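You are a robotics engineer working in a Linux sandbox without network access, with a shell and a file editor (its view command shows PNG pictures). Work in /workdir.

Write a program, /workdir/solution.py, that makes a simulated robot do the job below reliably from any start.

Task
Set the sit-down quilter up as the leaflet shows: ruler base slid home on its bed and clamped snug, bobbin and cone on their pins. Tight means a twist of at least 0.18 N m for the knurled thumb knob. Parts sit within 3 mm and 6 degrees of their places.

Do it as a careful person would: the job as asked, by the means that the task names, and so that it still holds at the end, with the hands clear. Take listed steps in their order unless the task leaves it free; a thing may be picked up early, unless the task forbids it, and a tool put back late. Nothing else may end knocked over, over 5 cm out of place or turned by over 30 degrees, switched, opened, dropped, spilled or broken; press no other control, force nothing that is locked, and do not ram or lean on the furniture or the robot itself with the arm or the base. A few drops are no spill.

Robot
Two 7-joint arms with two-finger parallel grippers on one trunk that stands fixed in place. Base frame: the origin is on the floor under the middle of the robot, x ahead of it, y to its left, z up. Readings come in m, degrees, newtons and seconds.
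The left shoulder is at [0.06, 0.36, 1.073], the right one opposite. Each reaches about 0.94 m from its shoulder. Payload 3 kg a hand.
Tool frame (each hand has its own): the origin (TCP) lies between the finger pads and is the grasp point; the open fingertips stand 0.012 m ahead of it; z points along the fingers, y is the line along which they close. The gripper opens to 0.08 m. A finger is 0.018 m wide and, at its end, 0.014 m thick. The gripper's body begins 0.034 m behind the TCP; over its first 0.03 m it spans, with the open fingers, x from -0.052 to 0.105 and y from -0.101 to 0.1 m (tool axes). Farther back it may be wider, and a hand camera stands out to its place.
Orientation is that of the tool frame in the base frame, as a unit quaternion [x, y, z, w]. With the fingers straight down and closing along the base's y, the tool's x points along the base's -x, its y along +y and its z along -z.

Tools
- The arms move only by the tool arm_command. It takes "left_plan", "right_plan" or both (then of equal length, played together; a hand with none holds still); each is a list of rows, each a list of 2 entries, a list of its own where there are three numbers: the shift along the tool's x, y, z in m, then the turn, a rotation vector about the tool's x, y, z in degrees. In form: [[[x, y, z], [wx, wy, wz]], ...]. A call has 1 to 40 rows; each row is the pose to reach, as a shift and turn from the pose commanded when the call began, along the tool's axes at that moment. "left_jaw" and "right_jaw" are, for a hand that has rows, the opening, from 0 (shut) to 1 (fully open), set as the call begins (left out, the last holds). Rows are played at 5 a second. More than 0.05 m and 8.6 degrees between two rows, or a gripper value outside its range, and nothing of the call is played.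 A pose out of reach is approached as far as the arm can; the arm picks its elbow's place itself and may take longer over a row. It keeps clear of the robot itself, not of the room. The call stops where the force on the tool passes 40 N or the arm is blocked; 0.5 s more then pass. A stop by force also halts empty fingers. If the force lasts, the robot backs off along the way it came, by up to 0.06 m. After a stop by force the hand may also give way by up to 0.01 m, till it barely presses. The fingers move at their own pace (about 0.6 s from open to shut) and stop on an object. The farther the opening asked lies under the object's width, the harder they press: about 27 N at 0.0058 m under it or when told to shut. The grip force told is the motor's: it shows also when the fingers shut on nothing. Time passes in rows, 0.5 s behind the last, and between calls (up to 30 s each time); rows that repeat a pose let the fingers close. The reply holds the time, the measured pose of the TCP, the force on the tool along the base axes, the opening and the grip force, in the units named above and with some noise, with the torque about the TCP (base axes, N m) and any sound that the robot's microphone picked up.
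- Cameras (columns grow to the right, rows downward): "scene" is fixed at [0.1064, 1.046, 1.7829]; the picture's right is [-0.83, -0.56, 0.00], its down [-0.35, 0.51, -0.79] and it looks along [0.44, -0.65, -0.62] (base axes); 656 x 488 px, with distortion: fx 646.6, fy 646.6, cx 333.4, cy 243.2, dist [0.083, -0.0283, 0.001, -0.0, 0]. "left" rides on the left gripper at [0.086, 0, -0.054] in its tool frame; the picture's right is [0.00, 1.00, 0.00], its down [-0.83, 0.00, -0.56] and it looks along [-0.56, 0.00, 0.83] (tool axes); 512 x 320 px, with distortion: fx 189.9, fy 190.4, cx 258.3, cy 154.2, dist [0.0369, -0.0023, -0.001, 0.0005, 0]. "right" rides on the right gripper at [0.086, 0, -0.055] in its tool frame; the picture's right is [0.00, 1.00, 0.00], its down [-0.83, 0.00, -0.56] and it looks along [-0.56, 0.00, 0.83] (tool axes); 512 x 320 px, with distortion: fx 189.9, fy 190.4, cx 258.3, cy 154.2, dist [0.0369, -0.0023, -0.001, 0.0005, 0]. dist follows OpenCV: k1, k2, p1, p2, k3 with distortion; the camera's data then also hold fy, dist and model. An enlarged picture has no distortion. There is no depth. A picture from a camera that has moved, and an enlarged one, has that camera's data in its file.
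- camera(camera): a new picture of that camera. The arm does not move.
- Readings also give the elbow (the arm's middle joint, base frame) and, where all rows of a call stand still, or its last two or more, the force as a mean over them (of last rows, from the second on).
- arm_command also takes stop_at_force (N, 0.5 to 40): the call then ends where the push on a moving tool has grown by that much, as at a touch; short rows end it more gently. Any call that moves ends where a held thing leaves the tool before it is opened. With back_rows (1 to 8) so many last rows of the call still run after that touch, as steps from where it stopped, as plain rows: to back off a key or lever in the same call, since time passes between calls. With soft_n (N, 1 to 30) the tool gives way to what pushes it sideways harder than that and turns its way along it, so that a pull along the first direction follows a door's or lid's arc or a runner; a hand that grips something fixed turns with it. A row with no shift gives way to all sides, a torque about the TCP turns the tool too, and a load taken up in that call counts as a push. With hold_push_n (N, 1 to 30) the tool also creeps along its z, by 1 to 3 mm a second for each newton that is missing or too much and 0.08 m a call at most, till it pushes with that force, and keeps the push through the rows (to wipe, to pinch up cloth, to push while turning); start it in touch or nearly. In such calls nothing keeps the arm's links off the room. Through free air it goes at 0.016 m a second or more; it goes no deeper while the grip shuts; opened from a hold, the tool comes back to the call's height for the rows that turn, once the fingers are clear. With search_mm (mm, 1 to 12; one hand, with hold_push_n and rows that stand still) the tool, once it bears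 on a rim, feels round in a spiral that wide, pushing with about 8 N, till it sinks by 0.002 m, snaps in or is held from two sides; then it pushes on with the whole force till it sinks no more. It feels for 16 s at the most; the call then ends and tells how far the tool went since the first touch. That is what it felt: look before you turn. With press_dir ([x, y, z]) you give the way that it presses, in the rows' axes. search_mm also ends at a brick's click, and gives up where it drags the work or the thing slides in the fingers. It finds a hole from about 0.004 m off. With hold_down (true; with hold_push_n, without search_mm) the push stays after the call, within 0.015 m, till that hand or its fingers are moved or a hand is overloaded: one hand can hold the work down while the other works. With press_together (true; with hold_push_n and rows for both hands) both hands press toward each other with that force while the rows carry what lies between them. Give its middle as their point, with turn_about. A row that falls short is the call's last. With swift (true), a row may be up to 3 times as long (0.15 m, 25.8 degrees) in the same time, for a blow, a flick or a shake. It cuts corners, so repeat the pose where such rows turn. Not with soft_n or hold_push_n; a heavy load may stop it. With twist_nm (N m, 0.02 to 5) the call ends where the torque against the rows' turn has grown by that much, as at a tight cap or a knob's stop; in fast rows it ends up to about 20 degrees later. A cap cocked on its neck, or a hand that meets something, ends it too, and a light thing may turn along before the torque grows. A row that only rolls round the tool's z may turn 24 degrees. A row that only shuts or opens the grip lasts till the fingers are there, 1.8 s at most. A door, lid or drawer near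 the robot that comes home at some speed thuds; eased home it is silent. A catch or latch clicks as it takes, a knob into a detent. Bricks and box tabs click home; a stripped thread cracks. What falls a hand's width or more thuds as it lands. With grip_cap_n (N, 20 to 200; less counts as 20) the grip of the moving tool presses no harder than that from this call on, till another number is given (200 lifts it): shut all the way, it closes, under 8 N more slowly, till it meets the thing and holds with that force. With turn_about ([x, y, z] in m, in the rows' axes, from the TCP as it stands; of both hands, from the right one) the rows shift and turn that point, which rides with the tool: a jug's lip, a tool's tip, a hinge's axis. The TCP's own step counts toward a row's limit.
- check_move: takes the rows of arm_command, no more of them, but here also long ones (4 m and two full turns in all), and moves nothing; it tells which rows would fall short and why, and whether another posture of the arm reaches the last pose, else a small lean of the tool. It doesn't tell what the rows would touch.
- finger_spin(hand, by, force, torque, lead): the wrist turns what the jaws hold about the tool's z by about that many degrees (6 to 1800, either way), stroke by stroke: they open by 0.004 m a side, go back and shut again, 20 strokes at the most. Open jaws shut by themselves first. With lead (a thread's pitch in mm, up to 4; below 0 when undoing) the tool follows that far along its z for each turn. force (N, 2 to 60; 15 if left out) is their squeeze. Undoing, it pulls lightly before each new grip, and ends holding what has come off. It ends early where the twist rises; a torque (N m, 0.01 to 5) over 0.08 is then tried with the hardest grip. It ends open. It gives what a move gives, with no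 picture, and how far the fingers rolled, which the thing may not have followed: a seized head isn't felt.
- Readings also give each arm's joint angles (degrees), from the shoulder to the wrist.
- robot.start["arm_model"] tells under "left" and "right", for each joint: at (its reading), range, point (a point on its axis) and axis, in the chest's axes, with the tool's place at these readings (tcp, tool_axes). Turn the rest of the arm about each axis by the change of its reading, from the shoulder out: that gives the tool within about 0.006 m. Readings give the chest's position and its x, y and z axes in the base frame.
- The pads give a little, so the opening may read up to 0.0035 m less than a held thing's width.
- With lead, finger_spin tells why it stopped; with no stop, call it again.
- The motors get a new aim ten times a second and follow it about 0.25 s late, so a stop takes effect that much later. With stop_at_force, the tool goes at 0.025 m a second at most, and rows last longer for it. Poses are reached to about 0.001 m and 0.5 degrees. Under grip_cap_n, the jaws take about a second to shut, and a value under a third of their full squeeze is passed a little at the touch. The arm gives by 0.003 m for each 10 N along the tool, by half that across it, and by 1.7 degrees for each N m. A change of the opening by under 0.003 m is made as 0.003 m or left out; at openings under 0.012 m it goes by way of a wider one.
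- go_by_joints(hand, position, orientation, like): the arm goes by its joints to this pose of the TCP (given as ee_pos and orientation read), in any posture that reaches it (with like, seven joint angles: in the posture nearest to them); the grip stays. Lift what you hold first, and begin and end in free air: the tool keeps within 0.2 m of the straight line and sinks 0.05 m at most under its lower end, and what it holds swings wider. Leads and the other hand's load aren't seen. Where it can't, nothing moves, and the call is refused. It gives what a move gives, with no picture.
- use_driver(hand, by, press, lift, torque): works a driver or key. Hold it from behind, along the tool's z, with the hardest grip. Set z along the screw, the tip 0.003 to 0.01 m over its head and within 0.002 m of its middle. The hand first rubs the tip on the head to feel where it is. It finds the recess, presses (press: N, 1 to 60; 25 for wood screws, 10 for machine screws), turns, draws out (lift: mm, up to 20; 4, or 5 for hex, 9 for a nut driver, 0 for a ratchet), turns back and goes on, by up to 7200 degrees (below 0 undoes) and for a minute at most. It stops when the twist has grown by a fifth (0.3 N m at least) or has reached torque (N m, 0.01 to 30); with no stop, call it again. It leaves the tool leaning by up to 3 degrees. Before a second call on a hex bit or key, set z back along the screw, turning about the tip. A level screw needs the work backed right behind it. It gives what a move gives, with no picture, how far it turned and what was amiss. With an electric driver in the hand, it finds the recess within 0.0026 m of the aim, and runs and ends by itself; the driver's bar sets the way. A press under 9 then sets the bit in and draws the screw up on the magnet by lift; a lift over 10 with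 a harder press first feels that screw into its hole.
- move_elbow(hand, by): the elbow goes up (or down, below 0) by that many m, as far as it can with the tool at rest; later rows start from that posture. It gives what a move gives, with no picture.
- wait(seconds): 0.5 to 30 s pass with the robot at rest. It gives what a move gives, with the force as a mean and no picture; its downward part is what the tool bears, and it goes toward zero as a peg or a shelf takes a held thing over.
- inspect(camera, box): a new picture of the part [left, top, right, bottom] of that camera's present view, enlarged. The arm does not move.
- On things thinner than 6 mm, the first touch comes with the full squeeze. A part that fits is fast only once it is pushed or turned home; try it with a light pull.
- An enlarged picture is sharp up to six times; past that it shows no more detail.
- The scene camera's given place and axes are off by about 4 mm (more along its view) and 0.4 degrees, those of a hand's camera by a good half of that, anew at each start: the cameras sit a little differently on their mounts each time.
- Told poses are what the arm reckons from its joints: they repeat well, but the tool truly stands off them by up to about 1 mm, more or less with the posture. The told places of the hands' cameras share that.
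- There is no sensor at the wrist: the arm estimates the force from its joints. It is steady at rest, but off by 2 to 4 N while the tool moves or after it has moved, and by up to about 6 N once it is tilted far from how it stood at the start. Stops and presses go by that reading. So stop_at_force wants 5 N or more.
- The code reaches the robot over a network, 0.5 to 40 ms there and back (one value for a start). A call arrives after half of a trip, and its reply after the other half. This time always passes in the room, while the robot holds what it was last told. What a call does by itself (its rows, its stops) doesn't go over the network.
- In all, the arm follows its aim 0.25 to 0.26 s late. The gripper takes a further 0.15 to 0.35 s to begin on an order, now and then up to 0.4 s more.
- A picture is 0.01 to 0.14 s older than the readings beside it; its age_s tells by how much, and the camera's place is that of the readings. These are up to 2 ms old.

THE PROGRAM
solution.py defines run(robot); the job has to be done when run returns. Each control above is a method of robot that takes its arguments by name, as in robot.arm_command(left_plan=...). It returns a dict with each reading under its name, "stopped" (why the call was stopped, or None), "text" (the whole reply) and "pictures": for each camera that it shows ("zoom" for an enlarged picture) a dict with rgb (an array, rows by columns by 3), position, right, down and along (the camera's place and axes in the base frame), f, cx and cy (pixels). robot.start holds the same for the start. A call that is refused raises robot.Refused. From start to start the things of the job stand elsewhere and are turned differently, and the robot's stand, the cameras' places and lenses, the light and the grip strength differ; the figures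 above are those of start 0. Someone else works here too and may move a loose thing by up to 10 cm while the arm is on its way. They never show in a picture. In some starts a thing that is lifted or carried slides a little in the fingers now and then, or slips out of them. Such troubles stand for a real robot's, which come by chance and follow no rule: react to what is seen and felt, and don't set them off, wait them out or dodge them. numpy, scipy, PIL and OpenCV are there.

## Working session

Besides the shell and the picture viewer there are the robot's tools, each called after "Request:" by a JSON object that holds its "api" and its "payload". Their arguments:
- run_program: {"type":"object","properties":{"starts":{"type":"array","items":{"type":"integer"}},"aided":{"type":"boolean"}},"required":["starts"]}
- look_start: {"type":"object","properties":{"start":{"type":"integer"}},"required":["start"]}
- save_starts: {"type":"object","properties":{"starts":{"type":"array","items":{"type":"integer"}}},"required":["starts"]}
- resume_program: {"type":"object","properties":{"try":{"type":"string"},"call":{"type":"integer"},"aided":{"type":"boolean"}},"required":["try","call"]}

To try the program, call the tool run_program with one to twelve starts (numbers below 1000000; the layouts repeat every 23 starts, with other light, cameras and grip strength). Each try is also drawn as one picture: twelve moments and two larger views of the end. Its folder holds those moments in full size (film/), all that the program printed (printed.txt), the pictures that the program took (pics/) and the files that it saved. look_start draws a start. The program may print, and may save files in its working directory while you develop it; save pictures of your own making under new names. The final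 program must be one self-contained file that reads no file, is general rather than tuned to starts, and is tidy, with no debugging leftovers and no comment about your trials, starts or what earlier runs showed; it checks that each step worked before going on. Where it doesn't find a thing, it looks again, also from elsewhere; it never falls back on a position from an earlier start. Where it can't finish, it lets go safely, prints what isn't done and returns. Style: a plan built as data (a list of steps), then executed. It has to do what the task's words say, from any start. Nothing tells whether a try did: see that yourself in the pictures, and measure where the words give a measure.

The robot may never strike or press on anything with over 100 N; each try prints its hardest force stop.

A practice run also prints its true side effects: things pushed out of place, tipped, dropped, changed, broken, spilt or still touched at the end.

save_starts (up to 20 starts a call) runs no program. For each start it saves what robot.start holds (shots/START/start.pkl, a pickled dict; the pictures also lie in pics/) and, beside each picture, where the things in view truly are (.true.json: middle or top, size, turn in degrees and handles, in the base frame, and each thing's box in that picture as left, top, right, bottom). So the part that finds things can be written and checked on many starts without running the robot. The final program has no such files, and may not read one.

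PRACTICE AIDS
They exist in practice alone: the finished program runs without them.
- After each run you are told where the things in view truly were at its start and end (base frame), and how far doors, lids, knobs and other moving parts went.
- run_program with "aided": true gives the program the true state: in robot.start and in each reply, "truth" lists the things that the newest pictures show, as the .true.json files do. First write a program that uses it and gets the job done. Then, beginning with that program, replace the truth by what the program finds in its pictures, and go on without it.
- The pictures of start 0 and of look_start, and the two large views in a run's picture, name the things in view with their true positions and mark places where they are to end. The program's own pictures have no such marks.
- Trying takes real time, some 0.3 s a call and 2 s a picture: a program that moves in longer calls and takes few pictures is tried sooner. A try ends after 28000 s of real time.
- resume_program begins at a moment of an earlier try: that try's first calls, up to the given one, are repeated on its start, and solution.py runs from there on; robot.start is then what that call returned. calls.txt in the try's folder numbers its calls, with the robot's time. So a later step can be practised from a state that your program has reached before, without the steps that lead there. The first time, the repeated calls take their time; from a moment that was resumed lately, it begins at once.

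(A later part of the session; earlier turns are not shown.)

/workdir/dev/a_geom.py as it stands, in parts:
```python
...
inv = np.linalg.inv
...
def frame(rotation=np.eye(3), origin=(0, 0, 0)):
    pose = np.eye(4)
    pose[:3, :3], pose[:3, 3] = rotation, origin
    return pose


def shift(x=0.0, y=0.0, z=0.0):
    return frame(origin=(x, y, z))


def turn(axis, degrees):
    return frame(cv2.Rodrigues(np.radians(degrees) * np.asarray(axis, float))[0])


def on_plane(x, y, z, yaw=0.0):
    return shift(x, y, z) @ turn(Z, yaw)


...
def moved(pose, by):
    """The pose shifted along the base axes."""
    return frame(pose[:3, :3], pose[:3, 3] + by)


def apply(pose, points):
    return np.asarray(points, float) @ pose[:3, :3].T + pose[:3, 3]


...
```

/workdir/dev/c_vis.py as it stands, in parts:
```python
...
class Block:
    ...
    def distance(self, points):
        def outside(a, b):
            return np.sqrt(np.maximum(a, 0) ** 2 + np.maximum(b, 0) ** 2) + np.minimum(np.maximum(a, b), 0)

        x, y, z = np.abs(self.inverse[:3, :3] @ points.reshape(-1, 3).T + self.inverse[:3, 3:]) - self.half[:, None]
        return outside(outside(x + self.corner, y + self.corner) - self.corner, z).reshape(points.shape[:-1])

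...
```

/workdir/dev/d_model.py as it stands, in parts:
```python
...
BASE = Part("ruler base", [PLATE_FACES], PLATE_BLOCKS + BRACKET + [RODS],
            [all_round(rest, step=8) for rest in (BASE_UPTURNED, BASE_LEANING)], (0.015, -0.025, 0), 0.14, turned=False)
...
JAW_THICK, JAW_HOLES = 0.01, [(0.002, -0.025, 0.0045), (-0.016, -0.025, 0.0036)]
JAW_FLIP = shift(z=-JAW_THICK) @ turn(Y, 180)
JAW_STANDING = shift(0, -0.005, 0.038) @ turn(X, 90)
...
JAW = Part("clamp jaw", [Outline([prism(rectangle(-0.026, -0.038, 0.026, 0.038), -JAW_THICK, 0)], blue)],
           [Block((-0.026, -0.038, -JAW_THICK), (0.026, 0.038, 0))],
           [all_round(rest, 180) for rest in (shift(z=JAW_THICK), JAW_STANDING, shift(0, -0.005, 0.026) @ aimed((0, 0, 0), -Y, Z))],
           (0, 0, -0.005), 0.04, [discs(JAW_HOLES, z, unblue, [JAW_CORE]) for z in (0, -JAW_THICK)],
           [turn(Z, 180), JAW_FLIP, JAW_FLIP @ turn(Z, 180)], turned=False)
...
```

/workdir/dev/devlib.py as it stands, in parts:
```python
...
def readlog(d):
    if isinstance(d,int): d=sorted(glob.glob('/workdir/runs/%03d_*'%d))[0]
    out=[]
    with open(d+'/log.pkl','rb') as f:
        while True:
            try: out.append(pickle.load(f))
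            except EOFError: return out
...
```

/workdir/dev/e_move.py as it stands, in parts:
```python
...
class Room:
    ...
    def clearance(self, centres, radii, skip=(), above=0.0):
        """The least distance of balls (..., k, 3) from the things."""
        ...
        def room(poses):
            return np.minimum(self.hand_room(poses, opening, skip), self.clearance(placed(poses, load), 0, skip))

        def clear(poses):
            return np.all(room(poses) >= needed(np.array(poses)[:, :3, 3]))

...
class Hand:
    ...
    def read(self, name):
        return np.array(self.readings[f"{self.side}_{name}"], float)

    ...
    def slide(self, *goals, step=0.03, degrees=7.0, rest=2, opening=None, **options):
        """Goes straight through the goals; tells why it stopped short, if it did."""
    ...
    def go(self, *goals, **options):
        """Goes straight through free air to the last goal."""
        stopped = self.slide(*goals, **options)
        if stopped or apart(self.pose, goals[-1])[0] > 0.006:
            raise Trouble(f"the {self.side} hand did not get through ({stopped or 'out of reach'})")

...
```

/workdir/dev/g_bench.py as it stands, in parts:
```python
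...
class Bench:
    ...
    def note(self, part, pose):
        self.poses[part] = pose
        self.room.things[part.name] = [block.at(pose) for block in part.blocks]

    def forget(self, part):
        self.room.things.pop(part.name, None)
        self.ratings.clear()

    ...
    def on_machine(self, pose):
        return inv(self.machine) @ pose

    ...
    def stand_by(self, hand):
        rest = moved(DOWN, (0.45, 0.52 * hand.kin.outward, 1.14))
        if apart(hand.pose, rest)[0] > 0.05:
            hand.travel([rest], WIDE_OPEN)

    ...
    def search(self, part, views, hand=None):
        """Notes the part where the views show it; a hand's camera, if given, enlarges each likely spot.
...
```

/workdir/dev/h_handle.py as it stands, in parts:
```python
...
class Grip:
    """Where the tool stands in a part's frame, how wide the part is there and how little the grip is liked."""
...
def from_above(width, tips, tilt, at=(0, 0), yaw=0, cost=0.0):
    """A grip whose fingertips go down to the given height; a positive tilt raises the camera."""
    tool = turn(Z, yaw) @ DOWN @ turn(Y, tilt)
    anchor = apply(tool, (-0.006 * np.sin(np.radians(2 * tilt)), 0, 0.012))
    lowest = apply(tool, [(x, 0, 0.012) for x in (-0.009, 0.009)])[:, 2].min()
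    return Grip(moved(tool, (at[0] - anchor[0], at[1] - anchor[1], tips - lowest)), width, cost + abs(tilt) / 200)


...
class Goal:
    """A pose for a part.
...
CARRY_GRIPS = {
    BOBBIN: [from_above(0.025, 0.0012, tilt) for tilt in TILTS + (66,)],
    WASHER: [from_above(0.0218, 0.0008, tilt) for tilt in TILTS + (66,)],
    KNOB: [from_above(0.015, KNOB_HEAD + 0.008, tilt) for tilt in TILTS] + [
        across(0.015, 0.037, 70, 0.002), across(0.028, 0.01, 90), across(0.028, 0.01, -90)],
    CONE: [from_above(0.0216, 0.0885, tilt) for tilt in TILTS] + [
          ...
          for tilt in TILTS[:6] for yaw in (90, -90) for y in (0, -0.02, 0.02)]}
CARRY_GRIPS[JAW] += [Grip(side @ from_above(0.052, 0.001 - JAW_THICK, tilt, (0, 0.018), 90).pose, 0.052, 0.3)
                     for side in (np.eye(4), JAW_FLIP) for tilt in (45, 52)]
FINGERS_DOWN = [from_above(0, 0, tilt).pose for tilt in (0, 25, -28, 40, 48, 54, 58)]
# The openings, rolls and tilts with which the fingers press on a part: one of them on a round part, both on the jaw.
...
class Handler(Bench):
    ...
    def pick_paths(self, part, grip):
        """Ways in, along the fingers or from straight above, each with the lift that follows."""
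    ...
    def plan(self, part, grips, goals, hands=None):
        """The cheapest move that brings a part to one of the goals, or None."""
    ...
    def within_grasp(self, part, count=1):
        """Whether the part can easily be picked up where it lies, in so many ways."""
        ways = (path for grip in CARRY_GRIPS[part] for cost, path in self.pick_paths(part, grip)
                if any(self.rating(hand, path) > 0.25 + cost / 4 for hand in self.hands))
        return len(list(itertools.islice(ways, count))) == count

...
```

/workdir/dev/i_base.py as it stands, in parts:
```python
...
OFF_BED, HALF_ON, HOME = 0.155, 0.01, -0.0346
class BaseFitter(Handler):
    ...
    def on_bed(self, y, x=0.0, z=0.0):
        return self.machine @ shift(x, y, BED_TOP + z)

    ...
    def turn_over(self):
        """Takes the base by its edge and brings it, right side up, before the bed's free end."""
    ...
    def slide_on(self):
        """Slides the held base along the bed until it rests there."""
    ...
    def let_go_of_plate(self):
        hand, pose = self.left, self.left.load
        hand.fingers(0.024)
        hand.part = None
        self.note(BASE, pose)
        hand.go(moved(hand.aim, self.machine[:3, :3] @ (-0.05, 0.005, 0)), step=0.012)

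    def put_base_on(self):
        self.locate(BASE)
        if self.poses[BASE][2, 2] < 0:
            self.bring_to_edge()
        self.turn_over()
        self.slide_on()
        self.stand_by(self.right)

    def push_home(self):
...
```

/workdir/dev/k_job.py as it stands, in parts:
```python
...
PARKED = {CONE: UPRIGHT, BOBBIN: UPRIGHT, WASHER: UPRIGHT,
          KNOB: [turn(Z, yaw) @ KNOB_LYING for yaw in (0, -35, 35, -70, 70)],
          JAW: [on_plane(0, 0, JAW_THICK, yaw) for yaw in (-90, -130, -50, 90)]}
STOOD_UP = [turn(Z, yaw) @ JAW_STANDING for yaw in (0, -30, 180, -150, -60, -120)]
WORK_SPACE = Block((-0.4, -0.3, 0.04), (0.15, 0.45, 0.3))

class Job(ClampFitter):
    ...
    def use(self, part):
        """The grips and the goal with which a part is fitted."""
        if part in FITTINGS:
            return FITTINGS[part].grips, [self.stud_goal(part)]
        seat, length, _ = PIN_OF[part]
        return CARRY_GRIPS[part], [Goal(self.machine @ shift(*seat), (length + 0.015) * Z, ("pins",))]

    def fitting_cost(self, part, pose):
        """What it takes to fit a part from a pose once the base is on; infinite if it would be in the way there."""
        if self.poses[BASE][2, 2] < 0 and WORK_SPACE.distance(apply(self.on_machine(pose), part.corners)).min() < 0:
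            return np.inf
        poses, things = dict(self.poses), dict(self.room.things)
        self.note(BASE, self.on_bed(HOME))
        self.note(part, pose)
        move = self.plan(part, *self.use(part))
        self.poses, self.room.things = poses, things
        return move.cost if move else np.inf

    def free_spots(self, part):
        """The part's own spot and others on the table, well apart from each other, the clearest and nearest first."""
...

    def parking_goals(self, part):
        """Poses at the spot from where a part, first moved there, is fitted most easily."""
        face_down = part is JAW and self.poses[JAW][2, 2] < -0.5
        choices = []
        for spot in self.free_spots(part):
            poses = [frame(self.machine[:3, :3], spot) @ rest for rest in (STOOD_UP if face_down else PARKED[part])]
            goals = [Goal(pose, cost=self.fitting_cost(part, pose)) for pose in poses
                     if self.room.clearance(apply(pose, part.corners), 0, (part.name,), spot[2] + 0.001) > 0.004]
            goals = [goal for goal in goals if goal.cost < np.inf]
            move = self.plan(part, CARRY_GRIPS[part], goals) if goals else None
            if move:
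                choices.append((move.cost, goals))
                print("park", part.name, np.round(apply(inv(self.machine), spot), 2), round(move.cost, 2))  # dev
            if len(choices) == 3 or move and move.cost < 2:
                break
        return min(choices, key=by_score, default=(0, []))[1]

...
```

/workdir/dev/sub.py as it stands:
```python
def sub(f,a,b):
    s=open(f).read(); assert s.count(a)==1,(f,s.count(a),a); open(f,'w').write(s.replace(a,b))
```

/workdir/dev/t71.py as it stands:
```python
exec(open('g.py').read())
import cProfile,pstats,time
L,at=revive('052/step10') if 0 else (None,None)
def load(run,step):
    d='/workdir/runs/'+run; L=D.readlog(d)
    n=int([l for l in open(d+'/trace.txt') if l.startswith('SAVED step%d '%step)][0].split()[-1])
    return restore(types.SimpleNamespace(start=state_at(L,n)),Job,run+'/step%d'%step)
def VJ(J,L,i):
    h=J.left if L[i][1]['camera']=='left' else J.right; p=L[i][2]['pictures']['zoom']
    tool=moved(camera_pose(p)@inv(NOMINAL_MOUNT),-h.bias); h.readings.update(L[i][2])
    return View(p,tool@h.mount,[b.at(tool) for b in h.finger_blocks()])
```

```bash
cd /workdir/dev; sed -n '/STEP put the ruler base on/,$p' ../runs/066_start102/trace.txt | grep -v "^    match" | cut -c1-170 | tail -62
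```

```text
[266] arm l9 t378 [0.7218,0.1712,0.889] F[-3.52,1.4,9.01] M[0.03,0.3,0.32] g0.006/41.5 q[56,43,-34,116,-135,55,-91] {'stop_at_force': 15} 
[267] arm l6 t381 [0.7221,0.1711,0.8886] F[0.64,-0.37,-3.62] M[0.24,-0.5,0.27] g0.018/0.1 q[56,42,-34,116,-135,55,-91] {'left_jaw': 0.225} 
[268] arm l6 t383 [0.6822,0.1655,0.8833] F[0.0,0.3,-4.3] M[0.1,-0.64,-0.04] g0.018/0.0 q[60,40,-34,123,-134,60,-91]  
[269] go_ l0 t384 [0.6735,0.1644,0.8837] F[-0.6,-0.6,-2.5] M[0.17,-0.57,-0.02] g0.018/0.1 q[61,39,-34,124,-133,60,-91]  
[270] arm l3 t385 [0.6735,0.1643,0.8837] F[-0.62,-0.62,-2.47] M[0.17,-0.57,-0.01] g0.03/0.0 q[61,39,-34,124,-133,60,-91] {'left_jaw': 0.375} 
[271] arm l9 t388 [0.7224,0.1729,0.8832] F[-1.57,-1.64,-3.29] M[0.02,-0.38,0.29] g0.03/0.1 q[56,44,-34,115,-135,56,-91] {'stop_at_force': 12} 
[272] arm l3 t389 [0.7227,0.1715,0.8836] F[-0.99,-3.51,-4.23] M[0.1,-0.4,0.45] g0.03/0.0 q[56,44,-34,115,-135,56,-91]  
[273] arm l3 t390 [0.7231,0.172,0.8844] F[-0.64,-2.83,-3.99] M[0.13,-0.42,0.42] g0.03/0.1 q[56,43,-34,115,-135,56,-91]  
[274] arm l3 t391 [0.7224,0.1726,0.8833] F[0.38,-1.67,-3.41] M[0.17,-0.45,0.38] g0.03/0.2 q[56,44,-34,115,-135,56,-91]  
[275] arm l6 t393 [0.7227,0.1725,0.8883] F[-3.07,-0.29,5.52] M[-0.33,0.02,0.09] g0.006/42.5 q[56,43,-34,115,-135,55,-91] {'left_jaw': 0.0} 
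[276] arm l8 t395 [0.7212,0.1699,0.8946] F[2.3,1.1,-9.0] M[0.31,-0.25,0.13] g0.006/42.6 q[57,41,-34,116,-134,52,-96]  STOP stopped in row 5 (left hand): the force on the 
       ['stopped in row 5 (left hand): the force on the tool passed its limit at 52 N (the readings are from after the stop); the commanded pose is now the measured one']
TROUBLE the left hand did not get through (stopped in row 5 (left hand): the force on the tool passed its limit at 52 N (the readings are from after the stop); the comman
[277] arm l3 t396 [0.7222,0.1715,0.8907] F[0.28,-0.94,-11.2] M[0.4,0.09,-0.07] g0.006/41.2 q[56,42,-34,116,-136,54,-91] {'stop_at_force': 18} 
[278] arm l9 t398 [0.7224,0.172,0.8884] F[-3.92,0.6,4.7] M[-0.05,0.24,0.05] g0.006/41.6 q[56,42,-34,116,-135,55,-91] {'stop_at_force': 15} 
[279] arm l6 t400 [0.7224,0.1722,0.8882] F[-0.21,0.39,-3.31] M[0.14,-0.37,0.03] g0.018/0.2 q[56,42,-34,116,-135,55,-91] {'left_jaw': 0.225} 
[280] arm l6 t402 [0.6827,0.1651,0.8847] F[0.63,1.03,-4.93] M[0.18,-0.6,0.03] g0.018/0.0 q[60,39,-33,122,-134,60,-90]  
[281] go_ l0 t403 [0.6735,0.1645,0.8839] F[-1.0,-2.1,-3.1] M[0.07,-0.58,0.14] g0.018/0.0 q[61,39,-33,124,-133,60,-91]  
[282] arm l3 t404 [0.6734,0.1646,0.8839] F[-0.97,-1.37,-2.6] M[0.03,-0.53,0.05] g0.03/0.0 q[61,39,-34,124,-133,60,-92] {'left_jaw': 0.375} 
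[283] arm l9 t407 [0.7228,0.1721,0.8838] F[-1.17,-1.71,-1.54] M[-0.09,-0.32,0.31] g0.03/0.1 q[56,43,-34,115,-135,56,-92] {'stop_at_force': 12} 
[284] arm l6 t409 [0.7232,0.1719,0.8887] F[-4.42,-1.78,6.09] M[-0.16,-0.19,0.27] g0.006/42.1 q[56,42,-34,115,-135,55,-91] {'left_jaw': 0.0} 
[285] arm l8 t411 [0.721,0.1706,0.8948] F[6.3,0.4,-10.5] M[0.16,-0.19,0.35] g0.006/41.9 q[56,41,-34,116,-135,53,-95]  STOP stopped in row 5 (left hand): the force on the 
       ['stopped in row 5 (left hand): the force on the tool passed its limit at 55 N (the readings are from after the stop); the commanded pose is now the measured one']
TROUBLE the left hand did not get through (stopped in row 5 (left hand): the force on the tool passed its limit at 55 N (the readings are from after the stop); the comman
[286] arm l3 t412 [0.7216,0.1719,0.891] F[0.43,0.01,-10.88] M[0.26,-0.02,0.12] g0.006/42.1 q[56,42,-34,116,-136,54,-92] {'stop_at_force': 18} 
[287] arm l9 t414 [0.7226,0.1716,0.8884] F[-2.92,1.27,4.83] M[-0.02,-0.14,0.06] g0.006/41.6 q[56,42,-33,116,-136,55,-91] {'stop_at_force': 15} 
[288] arm l6 t417 [0.7226,0.1717,0.8882] F[0.31,0.2,-3.07] M[0.11,-0.62,0.07] g0.018/0.1 q[56,42,-34,116,-136,55,-91] {'left_jaw': 0.225} 
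[289] arm l6 t418 [0.6831,0.1654,0.8848] F[0.57,-1.62,-2.26] M[0.2,-0.33,0.25] g0.018/0.0 q[59,39,-33,122,-134,60,-90]  
[290] go_ l0 t419 [0.6729,0.1641,0.8835] F[0.8,-0.5,-3.0] M[0.3,-0.23,0.07] g0.018/0.0 q[60,39,-33,124,-133,61,-92]  
[291] arm l3 t421 [0.673,0.1642,0.8835] F[0.77,-0.38,-2.9] M[0.31,-0.23,0.05] g0.03/0.0 q[60,39,-33,124,-133,61,-92] {'left_jaw': 0.375} 
[292] arm l9 t424 [0.7227,0.1721,0.8837] F[0.08,0.39,-2.69] M[0.12,-0.49,-0.04] g0.03/0.1 q[56,43,-33,115,-135,56,-92] {'stop_at_force': 12} 
[293] arm l6 t426 [0.7232,0.1724,0.8888] F[-2.44,0.57,5.55] M[-0.28,0.0,-0.05] g0.006/42.2 q[56,42,-33,115,-135,55,-92] {'left_jaw': 0.0} 
[294] arm l8 t427 [0.721,0.1696,0.8945] F[0.8,-1.2,-10.5] M[0.21,-0.23,0.54] g0.006/41.7 q[56,41,-34,116,-134,53,-96]  STOP stopped in row 5 (left hand): the force on the
       ['stopped in row 5 (left hand): the force on the tool passed its limit at 52 N (the readings are from after the stop); the commanded pose is now the measured one']
TROUBLE the left hand did not get through (stopped in row 5 (left hand): the force on the tool passed its limit at 52 N (the readings are from after the stop); the comman
[295] arm l3 t428 [0.7222,0.1715,0.891] F[-1.63,0.77,-9.41] M[0.34,0.18,0.09] g0.006/41.9 q[56,42,-34,116,-136,55,-92] {'stop_at_force': 18} 
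[296] arm l9 t431 [0.7231,0.1726,0.8888] F[-1.91,0.36,4.52] M[-0.01,0.08,0.38] g0.006/42.3 q[55,42,-33,116,-136,55,-91] {'stop_at_force': 15} 
[297] arm l6 t433 [0.7232,0.1727,0.8887] F[0.07,-1.42,-1.73] M[0.09,-0.37,0.27] g0.018/0.0 q[55,42,-33,116,-136,55,-91] {'left_jaw': 0.225} 
[298] arm l6 t435 [0.683,0.1661,0.8846] F[-1.3,0.26,-4.24] M[0.22,-0.54,0.1] g0.018/0.1 q[59,39,-33,122,-134,60,-91]  
[299] go_ l0 t436 [0.6732,0.1639,0.8838] F[-0.3,-1.4,-3.9] M[0.07,-0.5,0.39] g0.018/0.0 q[62,39,-34,124,-133,60,-91]  
[300] arm l3 t437 [0.6732,0.1639,0.8839] F[-0.36,-1.45,-3.94] M[0.07,-0.5,0.39] g0.03/0.0 q[62,39,-34,124,-133,60,-91] {'left_jaw': 0.375} 
[301] arm l9 t440 [0.7226,0.1726,0.8832] F[-0.95,-1.0,-2.57] M[0.07,-0.5,0.29] g0.03/0.1 q[56,44,-34,115,-135,55,-91] {'stop_at_force': 12} 
[302] arm l3 t441 [0.7226,0.1725,0.8843] F[-0.85,-0.15,-1.85] M[0.04,-0.4,0.2] g0.03/0.0 q[56,44,-34,115,-135,55,-91]  
[303] arm l3 t442 [0.7226,0.1725,0.8842] F[-0.78,-0.14,-1.84] M[0.04,-0.4,0.19] g0.03/0.0 q[56,44,-34,115,-135,55,-91]  
[304] arm l6 t444 [0.7231,0.1717,0.8884] F[-3.47,1.49,5.5] M[-0.3,-0.17,-0.01] g0.006/42.2 q[56,43,-34,115,-135,55,-91] {'left_jaw': 0.0} 
[305] arm l8 t446 [0.721,0.1714,0.8947] F[3.8,0.5,-11.4] M[0.32,-0.32,0.44] g0.006/42.0 q[57,41,-35,116,-135,52,-95]  STOP stopped in row 5 (left hand): the force on the 
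       ['stopped in row 5 (left hand): the force on the tool passed its limit at 54 N (the readings are from after the stop); the commanded pose is now the measured one']
TROUBLE the left hand did not get through (stopped in row 5 (left hand): the force on the tool passed its limit at 54 N (the readings are from after the stop); the comman
[306] arm l3 t447 [0.722,0.1702,0.8913] F[-0.17,-1.13,-10.25] M[0.36,0.17,0.17] g0.006/42.0 q[57,42,-34,116,-136,54,-92] {'stop_at_force': 18} 
[307] arm l9 t449 [0.7224,0.1706,0.8887] F[-2.93,0.39,6.39] M[-0.06,0.26,0.23] g0.006/42.0 q[56,43,-34,115,-135,55,-91] {'stop_at_force': 15} 
[308] arm l6 t452 [0.7224,0.1706,0.8884] F[-0.28,-0.3,-1.73] M[0.01,-0.3,0.39] g0.018/0.1 q[56,42,-34,115,-135,54,-91] {'left_jaw': 0.225} 
[309] arm l6 t454 [0.6826,0.165,0.8848] F[0.26,-0.44,-1.4] M[0.11,-0.29,0.12] g0.018/0.0 q[60,40,-34,122,-134,59,-90]  
[310] go_ l0 t455 [0.622,0.1656,0.9043] F[0.6,0.0,-3.5] M[0.11,-0.57,0.05] g0.018/0.2 q[66,30,-35,134,-132,64,-92]  
[311] go_ l0 t457 [0.6239,0.3618,1.0303] F[0.0,2.3,-3.5] M[0.17,-0.37,-0.11] g0.018/0.1 q[54,9,-38,134,-96,68,-62]  
[312] go_ l0 t458 [0.5337,0.4922,1.0807] F[0.5,1.4,-0.6] M[-0.19,-0.09,0.04] g0.018/0.1 q[37,-12,-36,133,-58,71,-33]  
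[313] go_ l0 t460 [0.4498,0.5199,1.1402] F[0.2,0.2,-2.3] M[0.03,-0.07,-0.07] g0.018/0.1 q[27,-34,-41,133,-22,75,-3]  
[314] arm l3 t462 [0.45,0.5199,1.1401] F[0.09,-0.27,-2.44] M[0.07,-0.09,-0.05] g0.0796/0.0 q[27,-34,-41,133,-22,75,-3] {'left_jaw': 1.0} 
[315] go_ r0 t464 [0.687,-0.1636,1.1063] F[-1.1,0.4,-1.1] M[-0.04,-0.14,-0.14] g0.0796/0.1 q[-50,72,100,94,-53,79,56]  
[316] go_ r0 t465 [0.5988,-0.3697,1.1324] F[0.5,0.7,-1.4] M[-0.04,0.12,-0.08] g0.0796/0.1 q[-79,76,113,110,-56,95,42]  
[317] go_ r0 t467 [0.4495,-0.5197,1.1402] F[-0.5,0.5,0.4] M[0.0,-0.08,-0.12] g0.0796/0.0 q[-109,78,125,128,-58,108,28]  
[318] arm r3 t468 [0.4497,-0.5195,1.1402] F[-0.6,0.62,0.45] M[-0.01,-0.09,-0.13] g0.0796/0.0 q[-109,78,125,128,-58,108,28] {'right_jaw': 1.0} 
Stopped: the left hand did not get through (stopped in row 5 (left hand): the force on the tool passed its limit at 54 N (the readings are from after the stop); the comma
```

```bash
cd /workdir/dev; grep -E "^STEP|TROUBLE|^drag|^park|examined|TWIST|hold clamp|confirm|close clamp" ../runs/066_start103/trace.txt | cut -c1-150 | uniq | head -50; grep -h TWIST ../runs/066_*/trace.txt; for d in ../runs/066_*; do echo $d $(grep -c TROUBLE $d/trace.txt) $(grep -c "left the tool; the" $d/trace.txt); done
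```

```text
STEP find the machine and its parts
STEP clear the way
park knob [-0.16 -0.49  0.  ] 3.21
park knob [-0.22 -0.16 -0.  ] 2.27
park knob [-0.22 -0.1   0.  ] 1.59
  confirm knob 0.82 0.88 [1.9 1.7 0.3] [-0.1  1.1 -0.4]
park bobbin [-0.22 -0.    0.  ] 2.17
park bobbin [-0.22 -0.18  0.  ] 2.56
park bobbin [-0.2  -0.06 -0.  ] 3.17
  confirm bobbin 0.98 0.99 [-1.2  0.2  1.9] [ 0.1 -0.4 -0.1]
park clamp jaw [-0.16 -0.49  0.  ] 2.02
park clamp jaw [-0.2  -0.53  0.  ] 1.83
  close clamp jaw 1.0 1.0 [ 0.0011 -0.0022 -0.0007]
  close clamp jaw 1.0 1.0 [ 0.0002  0.     -0.0003]
  hold clamp jaw 0.99 [0.  0.1 0.1] [0. 0. 0.] 1.00 [-0.1  0.1  0.2] [0.  0.  0.1]
  hold clamp jaw 0.97 [0.  0.1 0. ] [-0.  -0.   0.1] 0.99 [ 0.1  0.1 -0. ] [ 0.  -0.   0.2]
  confirm clamp jaw 1.0 1.0 [ 0.  -0.4 -1.1] [-0.3  0.1  0. ]
STEP put the ruler base on the bed
STEP slide the ruler base home
STEP put the clamp jaw on its rods
  close clamp jaw 1.0 0.99 [-0.0017 -0.0003 -0.0009]
  close clamp jaw 1.0 0.99 [0.0001 0.     0.0001]
  hold clamp jaw 0.76 [-0.2 -0.1 -0.2] [ 0.   0.1 -0. ] 0.94 [-0.5 -0.1 -0.4] [ 0.  -0.6 -0.1]
TROUBLE the right arm was stopped on its way (stopped (right hand): the held thing left the tool; the commanded pose is now the measured one)
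TROUBLE no hand can bring the clamp jaw to its place
  TWIST [ 0.   -0.26  0.21  0.03  0.18  0.22  0.25  0.14] 0.17 0.09
  TWIST [0.3  0.43 0.32 0.33 0.3  0.28] 0.32 -0.06
  TWIST [0.23 0.14 0.22 0.26 0.09 0.04] 0.16 0.01
  TWIST [-0.    0.02 -0.01 -0.12 -0.02  0.03 -0.17 -0.03  0.71  0.46] 0.16 -0.12
  TWIST [0.24 0.26 0.25 0.16 0.08 0.22] 0.2 0.11
  TWIST [0.33 0.41 0.27 0.39 0.34 0.24] 0.33 0.0
  TWIST [0.27 0.41 0.51 0.58 0.55 0.6 ] 0.49 0.03
  TWIST [0.42 0.52 0.57 0.57 0.58 0.59] 0.54 0.05
  TWIST [0.21 0.17 0.24 0.22 0.32 0.1 ] 0.21 -0.04
  TWIST [0.42 0.26 0.26 0.31 0.26 0.15] 0.28 -0.08
  TWIST [ 0.   -0.02  0.02  0.05 -0.15 -0.15 -0.08 -0.06 -0.04 -0.01 -0.08 -0.02 -0.    0.05 -0.03 -0.08 -0.04  0.03] -0.01 0.11
  TWIST [-0.07  0.05  0.03 -0.09  0.07  0.03  0.03  0.01  0.05 -0.11 -0.01  0.07  0.01 -0.02 -0.    0.02  0.    0.03] 0.01 0.12
  TWIST [ 0.04  0.07  0.02 -0.08  0.11 -0.12  0.08 -0.03 -0.04 -0.05  0.05  0.03 -0.03  0.01 -0.06  0.04  0.06 -0.05] -0.01 0.13
  TWIST [ 0.04 -0.04 -0.01  0.18 -0.    0.1  -0.01 -0.03 -0.02  0.11  0.05 -0.06  0.02  0.06  0.    0.06  0.11  0.03] 0.05 0.12
  TWIST [-0.   -0.02 -0.1   0.    0.06  0.06  0.03  0.63] 0.11 0.15
  TWIST [0.5  0.4  0.6  0.48 0.56 0.62] 0.53 0.17
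../runs/066_start100 0 0
../runs/066_start101 0 0
../runs/066_start102 7 3
../runs/066_start103 6 3
../runs/066_start104 0 0
../runs/066_start105 0 0
../runs/066_start106 0 0
../runs/066_start107 1 0
../runs/066_start108 0 0
../runs/066_start109 4 0
```

```bash
cd /workdir/dev; sed -n '/STEP put the ruler base on/,$p' ../runs/066_start102/trace.txt | grep -v "^    match" | cut -c1-190 | sed -n '/needle/,$p' | head -32 | sed 's/ q\[[^]]*\]//'; echo; sed -n '/TROUBLE the right arm/,$p' ../runs/066_start103/trace.txt | grep -E "match clamp.* 0.[5-9]|match clamp.* 1.0|^plan|^park|drag" | head -8; sed -n '/STEP put the knob on/,/STEP set the clamp/p' ../runs/066_start109/trace.txt | grep -E "feel|confirm|sight|TROUBLE|hold" | cut -c1-120 | head -40
```

```text
  needle 0.91 [-1.0248  2.9238 -0.    ]
  plate 0.92 [-2.2088 -3.3009 -0.05  ] [-0.0446  0.0157  0.1144] [ -1.0851 149.3164 142.6746]
  fingertip [-0.0451 -0.0236  0.0032] 0.01
[255] arm l3 t354 [0.7292,0.2878,0.8859] F[-2.19,-1.23,-6.31] M[0.11,-0.18,0.1] g0.006/42.0  
[256] arm l3 t356 [0.7292,0.2878,0.886] F[-2.32,-1.35,-6.3] M[0.1,-0.18,0.1] g0.006/42.1  
[257] arm l34 t361 [0.7247,0.1745,0.8839] F[-3.5,-8.5,-6.5] M[0.18,0.05,0.49] g0.006/42.2 {'stop_at_force': 12} STOP stopped in row 25 (left hand): the force on 
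       ["stopped in row 25 (left hand): the force on the tool changed by as much as was asked; the commanded pose now lies on the row's line, as far along as the tool got"]
[258] arm l6 t364 [0.7245,0.1742,0.8842] F[0.18,0.13,-2.39] M[0.17,-0.25,0.14] g0.024/0.0 {'left_jaw': 0.3} 
[259] arm l7 t366 [0.678,0.1857,0.8846] F[-0.78,0.36,-3.37] M[0.11,-0.52,0.08] g0.024/0.2  
TROUBLE the left hand did not get through (out of reach)
[260] go_ l0 t367 [0.6731,0.1643,0.8839] F[0.1,0.1,-3.7] M[0.16,-0.48,0.2] g0.024/0.1  
[261] arm l3 t368 [0.6731,0.1643,0.8839] F[0.1,0.28,-3.68] M[0.16,-0.48,0.19] g0.03/0.1 {'left_jaw': 0.375} 
[262] arm l9 t371 [0.7222,0.1722,0.8835] F[-1.72,-0.88,-2.32] M[0.02,-0.45,0.24] g0.03/0.0 {'stop_at_force': 12} 
[263] arm l6 t373 [0.7219,0.172,0.8834] F[-2.99,-1.23,-2.07] M[-0.01,-0.4,0.08] g0.006/42.3 {'left_jaw': 0.0} 
[264] arm l9 t375 [0.7231,0.172,0.8944] F[2.3,0.6,-8.1] M[0.24,-0.2,0.25] g0.006/42.0  STOP stopped in row 5 (left hand): the force on the tool passed its limit 
       ['stopped in row 5 (left hand): the force on the tool passed its limit at 54 N (the readings are from after the stop); the commanded pose is now the measured one']
TROUBLE the left hand did not get through (stopped in row 5 (left hand): the force on the tool passed its limit at 54 N (the readings are from after the stop); the commanded pose is now the 
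[265] arm l3 t376 [0.7221,0.1708,0.8897] F[1.94,2.33,-8.07] M[0.34,0.19,0.36] g0.006/42.0 {'stop_at_force': 18} 
[266] arm l9 t378 [0.7218,0.1712,0.889] F[-3.52,1.4,9.01] M[0.03,0.3,0.32] g0.006/41.5 {'stop_at_force': 15} 
[267] arm l6 t381 [0.7221,0.1711,0.8886] F[0.64,-0.37,-3.62] M[0.24,-0.5,0.27] g0.018/0.1 {'left_jaw': 0.225} 
[268] arm l6 t383 [0.6822,0.1655,0.8833] F[0.0,0.3,-4.3] M[0.1,-0.64,-0.04] g0.018/0.0  
[269] go_ l0 t384 [0.6735,0.1644,0.8837] F[-0.6,-0.6,-2.5] M[0.17,-0.57,-0.02] g0.018/0.1  
[270] arm l3 t385 [0.6735,0.1643,0.8837] F[-0.62,-0.62,-2.47] M[0.17,-0.57,-0.01] g0.03/0.0 {'left_jaw': 0.375} 
[271] arm l9 t388 [0.7224,0.1729,0.8832] F[-1.57,-1.64,-3.29] M[0.02,-0.38,0.29] g0.03/0.1 {'stop_at_force': 12} 
[272] arm l3 t389 [0.7227,0.1715,0.8836] F[-0.99,-3.51,-4.23] M[0.1,-0.4,0.45] g0.03/0.0  
[273] arm l3 t390 [0.7231,0.172,0.8844] F[-0.64,-2.83,-3.99] M[0.13,-0.42,0.42] g0.03/0.1  
[274] arm l3 t391 [0.7224,0.1726,0.8833] F[0.38,-1.67,-3.41] M[0.17,-0.45,0.38] g0.03/0.2  
[275] arm l6 t393 [0.7227,0.1725,0.8883] F[-3.07,-0.29,5.52] M[-0.33,0.02,0.09] g0.006/42.5 {'left_jaw': 0.0} 
[276] arm l8 t395 [0.7212,0.1699,0.8946] F[2.3,1.1,-9.0] M[0.31,-0.25,0.13] g0.006/42.6  STOP stopped in row 5 (left hand): the force on the tool passed its limi
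       ['stopped in row 5 (left hand): the force on the tool passed its limit at 52 N (the readings are from after the stop); the commanded pose is now the measured one']
TROUBLE the left hand did not get through (stopped in row 5 (left hand): the force on the tool passed its limit at 52 N (the readings are from after the stop); the commanded pose is now the 
[277] arm l3 t396 [0.7222,0.1715,0.8907] F[0.28,-0.94,-11.2] M[0.4,0.09,-0.07] g0.006/41.2 {'stop_at_force': 18} 

    match clamp jaw [ 0.594 -0.348  0.751] 0.74 0.92
    match clamp jaw [ 0.594 -0.348  0.751] 0.74 0.21
    match clamp jaw [ 0.594 -0.348  0.751] 0.74 0.2
    match clamp jaw [ 0.589 -0.35   0.745] 0.74 0.94
    match clamp jaw [ 0.589 -0.35   0.745] 0.74 0.34
    match clamp jaw [ 0.589 -0.35   0.745] 0.74 0.21
    match clamp jaw [ 0.589 -0.35   0.745] 0.74 0.94
    match clamp jaw [ 0.589 -0.35   0.745] 0.74 0.35
  sight 2 0.9 [ 0.7  2.1 -0.1] [-0.    0.    0.02]
  hold knob 0.67 [-0.   0.2 -0. ] [-0.1 -0.   0. ] 0.65 [-0.1  0.2  0. ] [-0.2  0.1  0.2]
  hold knob 0.56 [ 0.  -0.1  0. ] [ 0. -0. -0.] 0.73 [ 1.7 -0.1  1.8] [ 0.1  3.9 -0.1]
   feel 1.5 0.8 [-4.4  1.4  0.6]
   feel 3.3 0.3 [-3.9  0.5  2.2]
   feel 5.2 1.4 [-5.   0.6  3.7]
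   feel 7.0 0.7 [-4.3  0.6  4.3]
   feel 8.8 0.5 [-4.1  0.8  4.7]
   feel 10.7 0.9 [-4.4  1.   4.9]
   feel 12.5 -0.2 [-3.4  0.3  4.8]
   feel 14.3 0.2 [-3.8  1.1  4.9]
   feel 16.2 -0.3 [-3.3  1.7  5.5]
   feel 18.0 -1.0 [-2.6  1.3  6. ]
  confirm knob 0.77 0.94 [-1.9 -1.5  0.7] [-3.6 -2.  -0. ]
  sight 2 0.53 [-2.7 -0.  -4.1] [-0.01 -0.   -0.  ]
TROUBLE the knob does not come tight
  sight 2 0.46 [-7.1  0.3 -3.9] [-0.01  0.   -0.  ]
TROUBLE the knob does not come tight
  sight 2 0.53 [-7.1  1.  -0.3] [-0.01  0.   -0.  ]
TROUBLE the knob does not come tight
  sight 2 0.76 [-4.7  1.3  0.4] [-0.01 -0.    0.  ]
TROUBLE the knob does not come tight
  sight 2 0.76 [-1.3  2.6  0.8] [-0.01  0.    0.  ]
  confirm knob 0.83 0.93 [ 1.2 -0.5  0.9] [0.4 1.3 0.2]
```

```bash
cd /workdir/dev; for d in ../runs/06[26]_*; do echo $(basename $d) $(sed -n '/STEP put the knob on/,/STEP set the clamp/p' $d/trace.txt | grep -E "^  sight|^plan knob|TWIST" | sed -E 's/\] \[.*/]/; s/TWIST.*\]/T/; s/plan knob (\w+).*/\1/' | tr -s ' ' | head -8); done; sed -n '/STEP tighten/,$p' ../runs/066_start109/trace.txt | grep -n -B8 "^  sight" | grep -E "sight|\[[0-9]+\]" | cut -c1-60 | head -12
cat > t127.py <<'E'
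exec(open('t71.py').read())
run='066_start103'; L=D.readlog('/workdir/runs/'+run); J=load(run,4)
n=int([l for l in open('/workdir/runs/'+run+'/trace.txt').read().split('TROUBLE no hand')[0].split('\n') if l.startswith('[')][-1].split(']')[0][1:])
ks=[k for k in range(n,n+8) if L[k][0]=='inspect']; print(ks)
J.forget(JAW); J.poses[JAW]=shift(0.589,-0.35,0.75)
print(J.search(JAW,[VJ(J,L,k) for k in ks[:4]])); P=J.poses[JAW]; print(J.on_machine(P).round(3))
import pickle; pickle.dump(P,open('c103.pkl','wb'))
print({q.name:J.on_machine(P)[:3,3].round(3) for q,P in J.poses.items()})
print('picks',[len(J.pick_paths(JAW,g)) for g in CARRY_GRIPS[JAW]], 'within',J.within_grasp(JAW))
print([apply(inv(J.machine),s).round(2) for s in J.free_spots(JAW)])
E
python3 t127.py | grep -v "    match"
```

```text
062_start18 right sight 2 0.77 [ 0.2 2. -0. ] sight 2 0.62 [-1.2 2.4 0.5] T 0.31 -0.08
062_start19 left sight 2 0.75 [ 2. -0.3 0.3]
062_start20 left sight 2 0.89 [0.8 0.6 0.3] sight 2 0.75 [ 0.1 0.8 -1.1] T 0.26 -0.03
062_start21 right sight 2 0.93 [0.8 0.5 0.4] sight 2 0.88 [0.9 0.6 0.3] sight 2 0.76 [0.1 1.2 0.9] T 0.23 0.05
062_start22 right sight 2 0.87 [ 0.7 -0.4 -0.3] sight 2 0.73 [-0.7 -0. 0.8] T 0.53 -0.31
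062_start35 left sight 2 0.74 [-0.3 1.5 -0.2] sight 2 0.75 [-2. 1.6 1. ] T 0.33 -0.03
062_start40
066_start100 right sight 2 0.9 [ 0.5 1.7 -0.3] sight 2 0.67 [ 0.1 1.6 -1.5] T 0.17 0.09
066_start101 right sight 2 0.92 [ 0.7 2.2 -0.3] sight 2 0.73 [-1.2 2.1 0.1] T 0.32 -0.06
066_start102
066_start103
066_start104 left sight 2 0.95 [ 0.5 -1.3 -0.4] sight 2 0.57 [-2.2 -1.7 -2.8] T 0.16 -0.12
066_start105 left sight 2 0.96 [ 1.1 -0.5 0.3] sight 2 0.66 [ 0.6 -0.6 -0.8] T 0.2 0.11
066_start106 left sight 2 0.87 [ 2.3 -0. -0.3] sight 2 0.71 [ 1.7 0.4 -0.2] T 0.49 0.03
066_start107 right sight 2 0.84 [-0.3 -0.6 0.5] right sight 2 0.79 [-0.4 -0.6 0.5] sight 2 0.56 [-0.2 -0.4 -2.3] T 0.21 -0.04
066_start108 right sight 2 0.74 [-1. -1.4 0.2] sight 2 0.68 [-2.2 -1.1 -0.8] T 0.28 -0.08
066_start109 right sight 2 0.9 [ 0.7 2.1 -0.1] sight 2 0.53 [-2.7 -0. -4.1] T -0.01 0.11 sight 2 0.46 [-7.1 0.3 -3.9] T 0.01 0.12 sight 2 0.53 [-7.1 1. -0.3] T -0.01 0.13
3-[377] arm r3 t549 [0.6593,-0.0822,0.8444] F[-0.96,1.17,0.8
4-[378] arm r5 t550 [0.649,-0.0328,0.8563] F[-1.46,0.81,2.18
5-[380] arm r5 t552 [0.6589,-0.0824,0.844] F[-2.87,-0.09,1.2
6-[381] arm r5 t553 [0.6484,-0.1317,0.8552] F[-2.59,2.75,1.0
7-[383] arm r5 t555 [0.6586,-0.0823,0.8446] F[-2.99,2.76,0.6
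8:  sight 2 0.53 [-2.7 -0.  -4.1] [-0.01 -0.   -0.  ]
214-[520] go_ r0 t1082 [0.6593,-0.0821,0.9255] F[-3.0,1.6,1.
215-[521] go_ r0 t1083 [0.6594,-0.082,0.8452] F[-0.9,0.9,1.7
216-[522] arm r3 t1084 [0.6593,-0.0821,0.845] F[-0.92,1.18,1
217-[523] arm r5 t1086 [0.6494,-0.0316,0.8562] F[-3.03,1.63,
218-[525] arm r5 t1087 [0.6588,-0.0821,0.8455] F[-3.55,1.29,
219-[526] arm r5 t1089 [0.6483,-0.1317,0.8564] F[-2.76,0.65,
[270, 271, 272, 273, 275, 276]
True
[[ 0.142  0.99  -0.    -0.19 ]
 [ 0.99  -0.142 -0.    -0.458]
 [-0.    -0.    -1.    -0.   ]
 [ 0.     0.     0.     1.   ]]
{'parts board': array([-0.118, -0.017, -0.   ]), 'clamp jaw': array([-0.19 , -0.458, -0.   ]), 'ruler base': array([ 0.001, -0.036,  0.14 ]), 'cone': array([-0.04 , -0.478, -0.   ]), 'washer': array([-0.115, -0.084,  0.016]), 'knob': array([-0.235, -0.086,  0.014]), 'bobbin': array([-0.219,  0.002,  0.   ])}
picks [0, 0, 0, 0, 0, 0, 0, 0, 0, 0, 0, 0, 0, 0, 0, 0, 0, 0, 0, 0, 0, 0, 0, 0, 0, 0, 0, 0, 0, 0, 0, 0, 0, 0, 0, 0, 0, 0, 0, 0] within False
[array([-0.19, -0.46, -0.  ]), array([-0.18, -0.51,  0.  ]), array([-0.14, -0.47, -0.  ]), array([-0.12, -0.53,  0.  ]), array([-0.17,  0.16,  0.  ]), array([-0.11,  0.16, -0.  ]), array([-0.17,  0.24,  0.  ]), array([-0.11,  0.24, -0.  ]), array([-0.14,  0.28, -0.  ]), array([-0.17,  0.32, -0.  ])]
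```

```bash
cd /workdir/dev; cat ../runs/06[236]_*/trace.txt | grep "^  sight" | sed -E 's/\] \[.*//; s/\[/ /' | awk '{s=$3; z=$6; if (z>1.5||z<-1.5) print s, $4,$5,z}' | sort -n | tr '\n' ';'; cat ../runs/06[236]_*/trace.txt | grep -c "^  sight"
cat > e1.py <<'E'
from sub import *
sub('h_handle.py','''CARRY_GRIPS[JAW] += [Grip(side @ from_above(0.052, 0.001 - JAW_THICK, tilt, (0, 0.018), 90).pose, 0.052, 0.3)
                     for side in (np.eye(4), JAW_FLIP) for tilt in (45, 52)]
''','''CARRY_GRIPS[JAW] += [from_above(0.052, 0.001 - JAW_THICK, tilt, (0, 0.018), 90, 0.05) for tilt in (45, 52)]
CARRY_GRIPS[JAW] += [Grip(JAW_FLIP @ grip.pose, grip.width, grip.cost) for grip in CARRY_GRIPS[JAW]]
''')
sub('k_job.py','''STOOD_UP = [turn(Z, yaw) @ JAW_STANDING for yaw in (0, -30, 180, -150, -60, -120)]
''','''# A jaw that lies face down is stood up, if need be after it has been turned round on the table.
STOOD_UP = [turn(Z, yaw) @ JAW_STANDING for yaw in (0, -30, 180, -150, -60, -120)]
TURNED_ROUND = [on_plane(0, 0, JAW_THICK, yaw) @ JAW_FLIP for yaw in range(0, 360, 45)]
''')
sub('k_job.py','''    def fitting_cost(self, part, pose):
        """What it takes to fit a part from a pose once the base is on; infinite if it would be in the way there."""
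        if self.poses[BASE][2, 2] < 0 and WORK_SPACE.distance(apply(self.on_machine(pose), part.corners)).min() < 0:
            return np.inf
        poses, things = dict(self.poses), dict(self.room.things)
        self.note(BASE, self.on_bed(HOME))
        self.note(part, pose)
        move = self.plan(part, *self.use(part))
        self.poses, self.room.things = poses, things
        return move.cost if move else np.inf
''','''    def cost_from(self, part, pose, grips, goals):
        """What it would take to bring a part from a pose to one of the goals once the base is on."""
        poses, things = dict(self.poses), dict(self.room.things)
        self.note(BASE, self.on_bed(HOME))
        self.note(part, pose)
        move = self.plan(part, grips, goals)
        self.poses, self.room.things = poses, things
        return move.cost if move else np.inf

    def fitting_cost(self, part, pose):
        """What it takes to fit a part from a pose; infinite if it would be in the base's way there."""
        if self.poses[BASE][2, 2] < 0 and WORK_SPACE.distance(apply(self.on_machine(pose), part.corners)).min() < 0:
            return np.inf
        return self.cost_from(part, pose, *self.use(part))
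''')
sub('k_job.py','''    def parking_goals(self, part):
        """Poses at the spot from where a part, first moved there, is fitted most easily."""
        face_down = part is JAW and self.poses[JAW][2, 2] < -0.5
        choices = []
        for spot in self.free_spots(part):
            poses = [frame(self.machine[:3, :3], spot) @ rest for rest in (STOOD_UP if face_down else PARKED[part])]
            goals = [Goal(pose, cost=self.fitting_cost(part, pose)) for pose in poses
                     if self.room.clearance(apply(pose, part.corners), 0, (part.name,), spot[2] + 0.001) > 0.004]
            goals = [goal for goal in goals if goal.cost < np.inf]
            move = self.plan(part, CARRY_GRIPS[part], goals) if goals else None
            if move:
''','''    def goals_at(self, part, spot, rests, cost):
        """Goals for a part at a spot, in those of the rests for which there is room and a way on."""
        poses = [frame(self.machine[:3, :3], spot) @ rest for rest in rests]
        goals = [Goal(pose, cost=cost(part, pose)) for pose in poses
                 if self.room.clearance(apply(pose, part.corners), 0, (part.name,), spot[2] + 0.001) > 0.004]
        return [goal for goal in goals if goal.cost < np.inf]

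    def parking_goals(self, part):
        """Poses at the spot from where a part, first moved there, is fitted most easily."""
        face_down = part is JAW and self.poses[JAW][2, 2] < -0.5
        grips, choices = CARRY_GRIPS[part], []
        for spot in self.free_spots(part):
            goals = self.goals_at(part, spot, STOOD_UP if face_down else PARKED[part], self.fitting_cost)
            move = goals and self.plan(part, grips, goals)
            if face_down and goals and not move:
                goals = self.goals_at(part, spot, TURNED_ROUND, functools.partial(self.cost_from, grips=grips, goals=goals))
                move = goals and self.plan(part, grips, goals)
            if move:
''')
sub('i_base.py','''        hand.go(moved(hand.aim, self.machine[:3, :3] @ (-0.05, 0.005, 0)), step=0.012)
''','''        hand.slide(moved(hand.aim, self.machine[:3, :3] @ (-0.05, 0.005, 0)), step=0.012)
''')
sub('i_base.py','''        self.turn_over()
        self.slide_on()
        self.stand_by(self.right)
''','''        self.turn_over()
        self.slide_on()
''')
E
python3 e1.py; cat > t128.py <<'E'
exec(open('t71.py').read())
import pickle
J=load('066_start103',4); P=pickle.load(open('c103.pkl','rb')); J.note(JAW,P)
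for k in range(3):
    t=time.time(); c=J.fitting_cost(JAW,J.poses[JAW]); print('RES fit',c,J.within_grasp(JAW))
    if c<np.inf: break
    goals=J.parking_goals(JAW); m=J.plan(JAW,CARRY_GRIPS[JAW],goals)
    P=m.put[1]@inv(m.grip.pose); print('RES',m.hand.side,m.cost,J.on_machine(P).round(2)[:3].tolist(),time.time()-t); J.ratings.clear(); J.note(JAW,P)
E
python3 t128.py | grep -E "RES|park|Error|Trace|line"
```

```text
0.46 -7.1 0.3 -3.9;0.53 -2.7 -0. -4.1;0.56 -0.2 -0.4 -2.3;0.57 -2.2 -1.7 -2.8;0.59 -0.4 2. -2.3;0.65 -0.5 2.9 -1.8;0.68 -1.3 5.1 -2.2;0.84 -1.9 0.9 -1.8;0.84 2.6 0.2 -1.6;0.9 -0.7 0.5 1.8;0.94 -0.5 -0.8 -2.1;0.98 -1.2 2.7 -3.1;0.98 1.2 -0.5 -1.8;1.0 -0.3 1.1 -1.6;131
RES fit inf True
park clamp jaw [-0.19 -0.46 -0.  ] 2.93
park clamp jaw [-0.18 -0.51  0.  ] 2.74
park clamp jaw [-0.12 -0.53  0.  ] 4.17
RES right 2.7402978514990464 [[-0.71, -0.71, 0.0, -0.18], [-0.71, 0.71, 0.0, -0.51], [-0.0, -0.0, -1.0, 0.0]] 13.864640474319458
RES fit inf True
park clamp jaw [-0.18 -0.51 -0.  ] 2.0
park clamp jaw [-0.12 -0.53  0.  ] 2.85
park clamp jaw [-0.17  0.16  0.  ] 2.69
RES right 2.001382887946855 [[-0.5, 0.0, -0.87, -0.18], [-0.87, -0.0, 0.5, -0.51], [0.0, 1.0, 0.0, 0.04]] 18.416470289230347
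RES fit 0.8801743502643722 True
```

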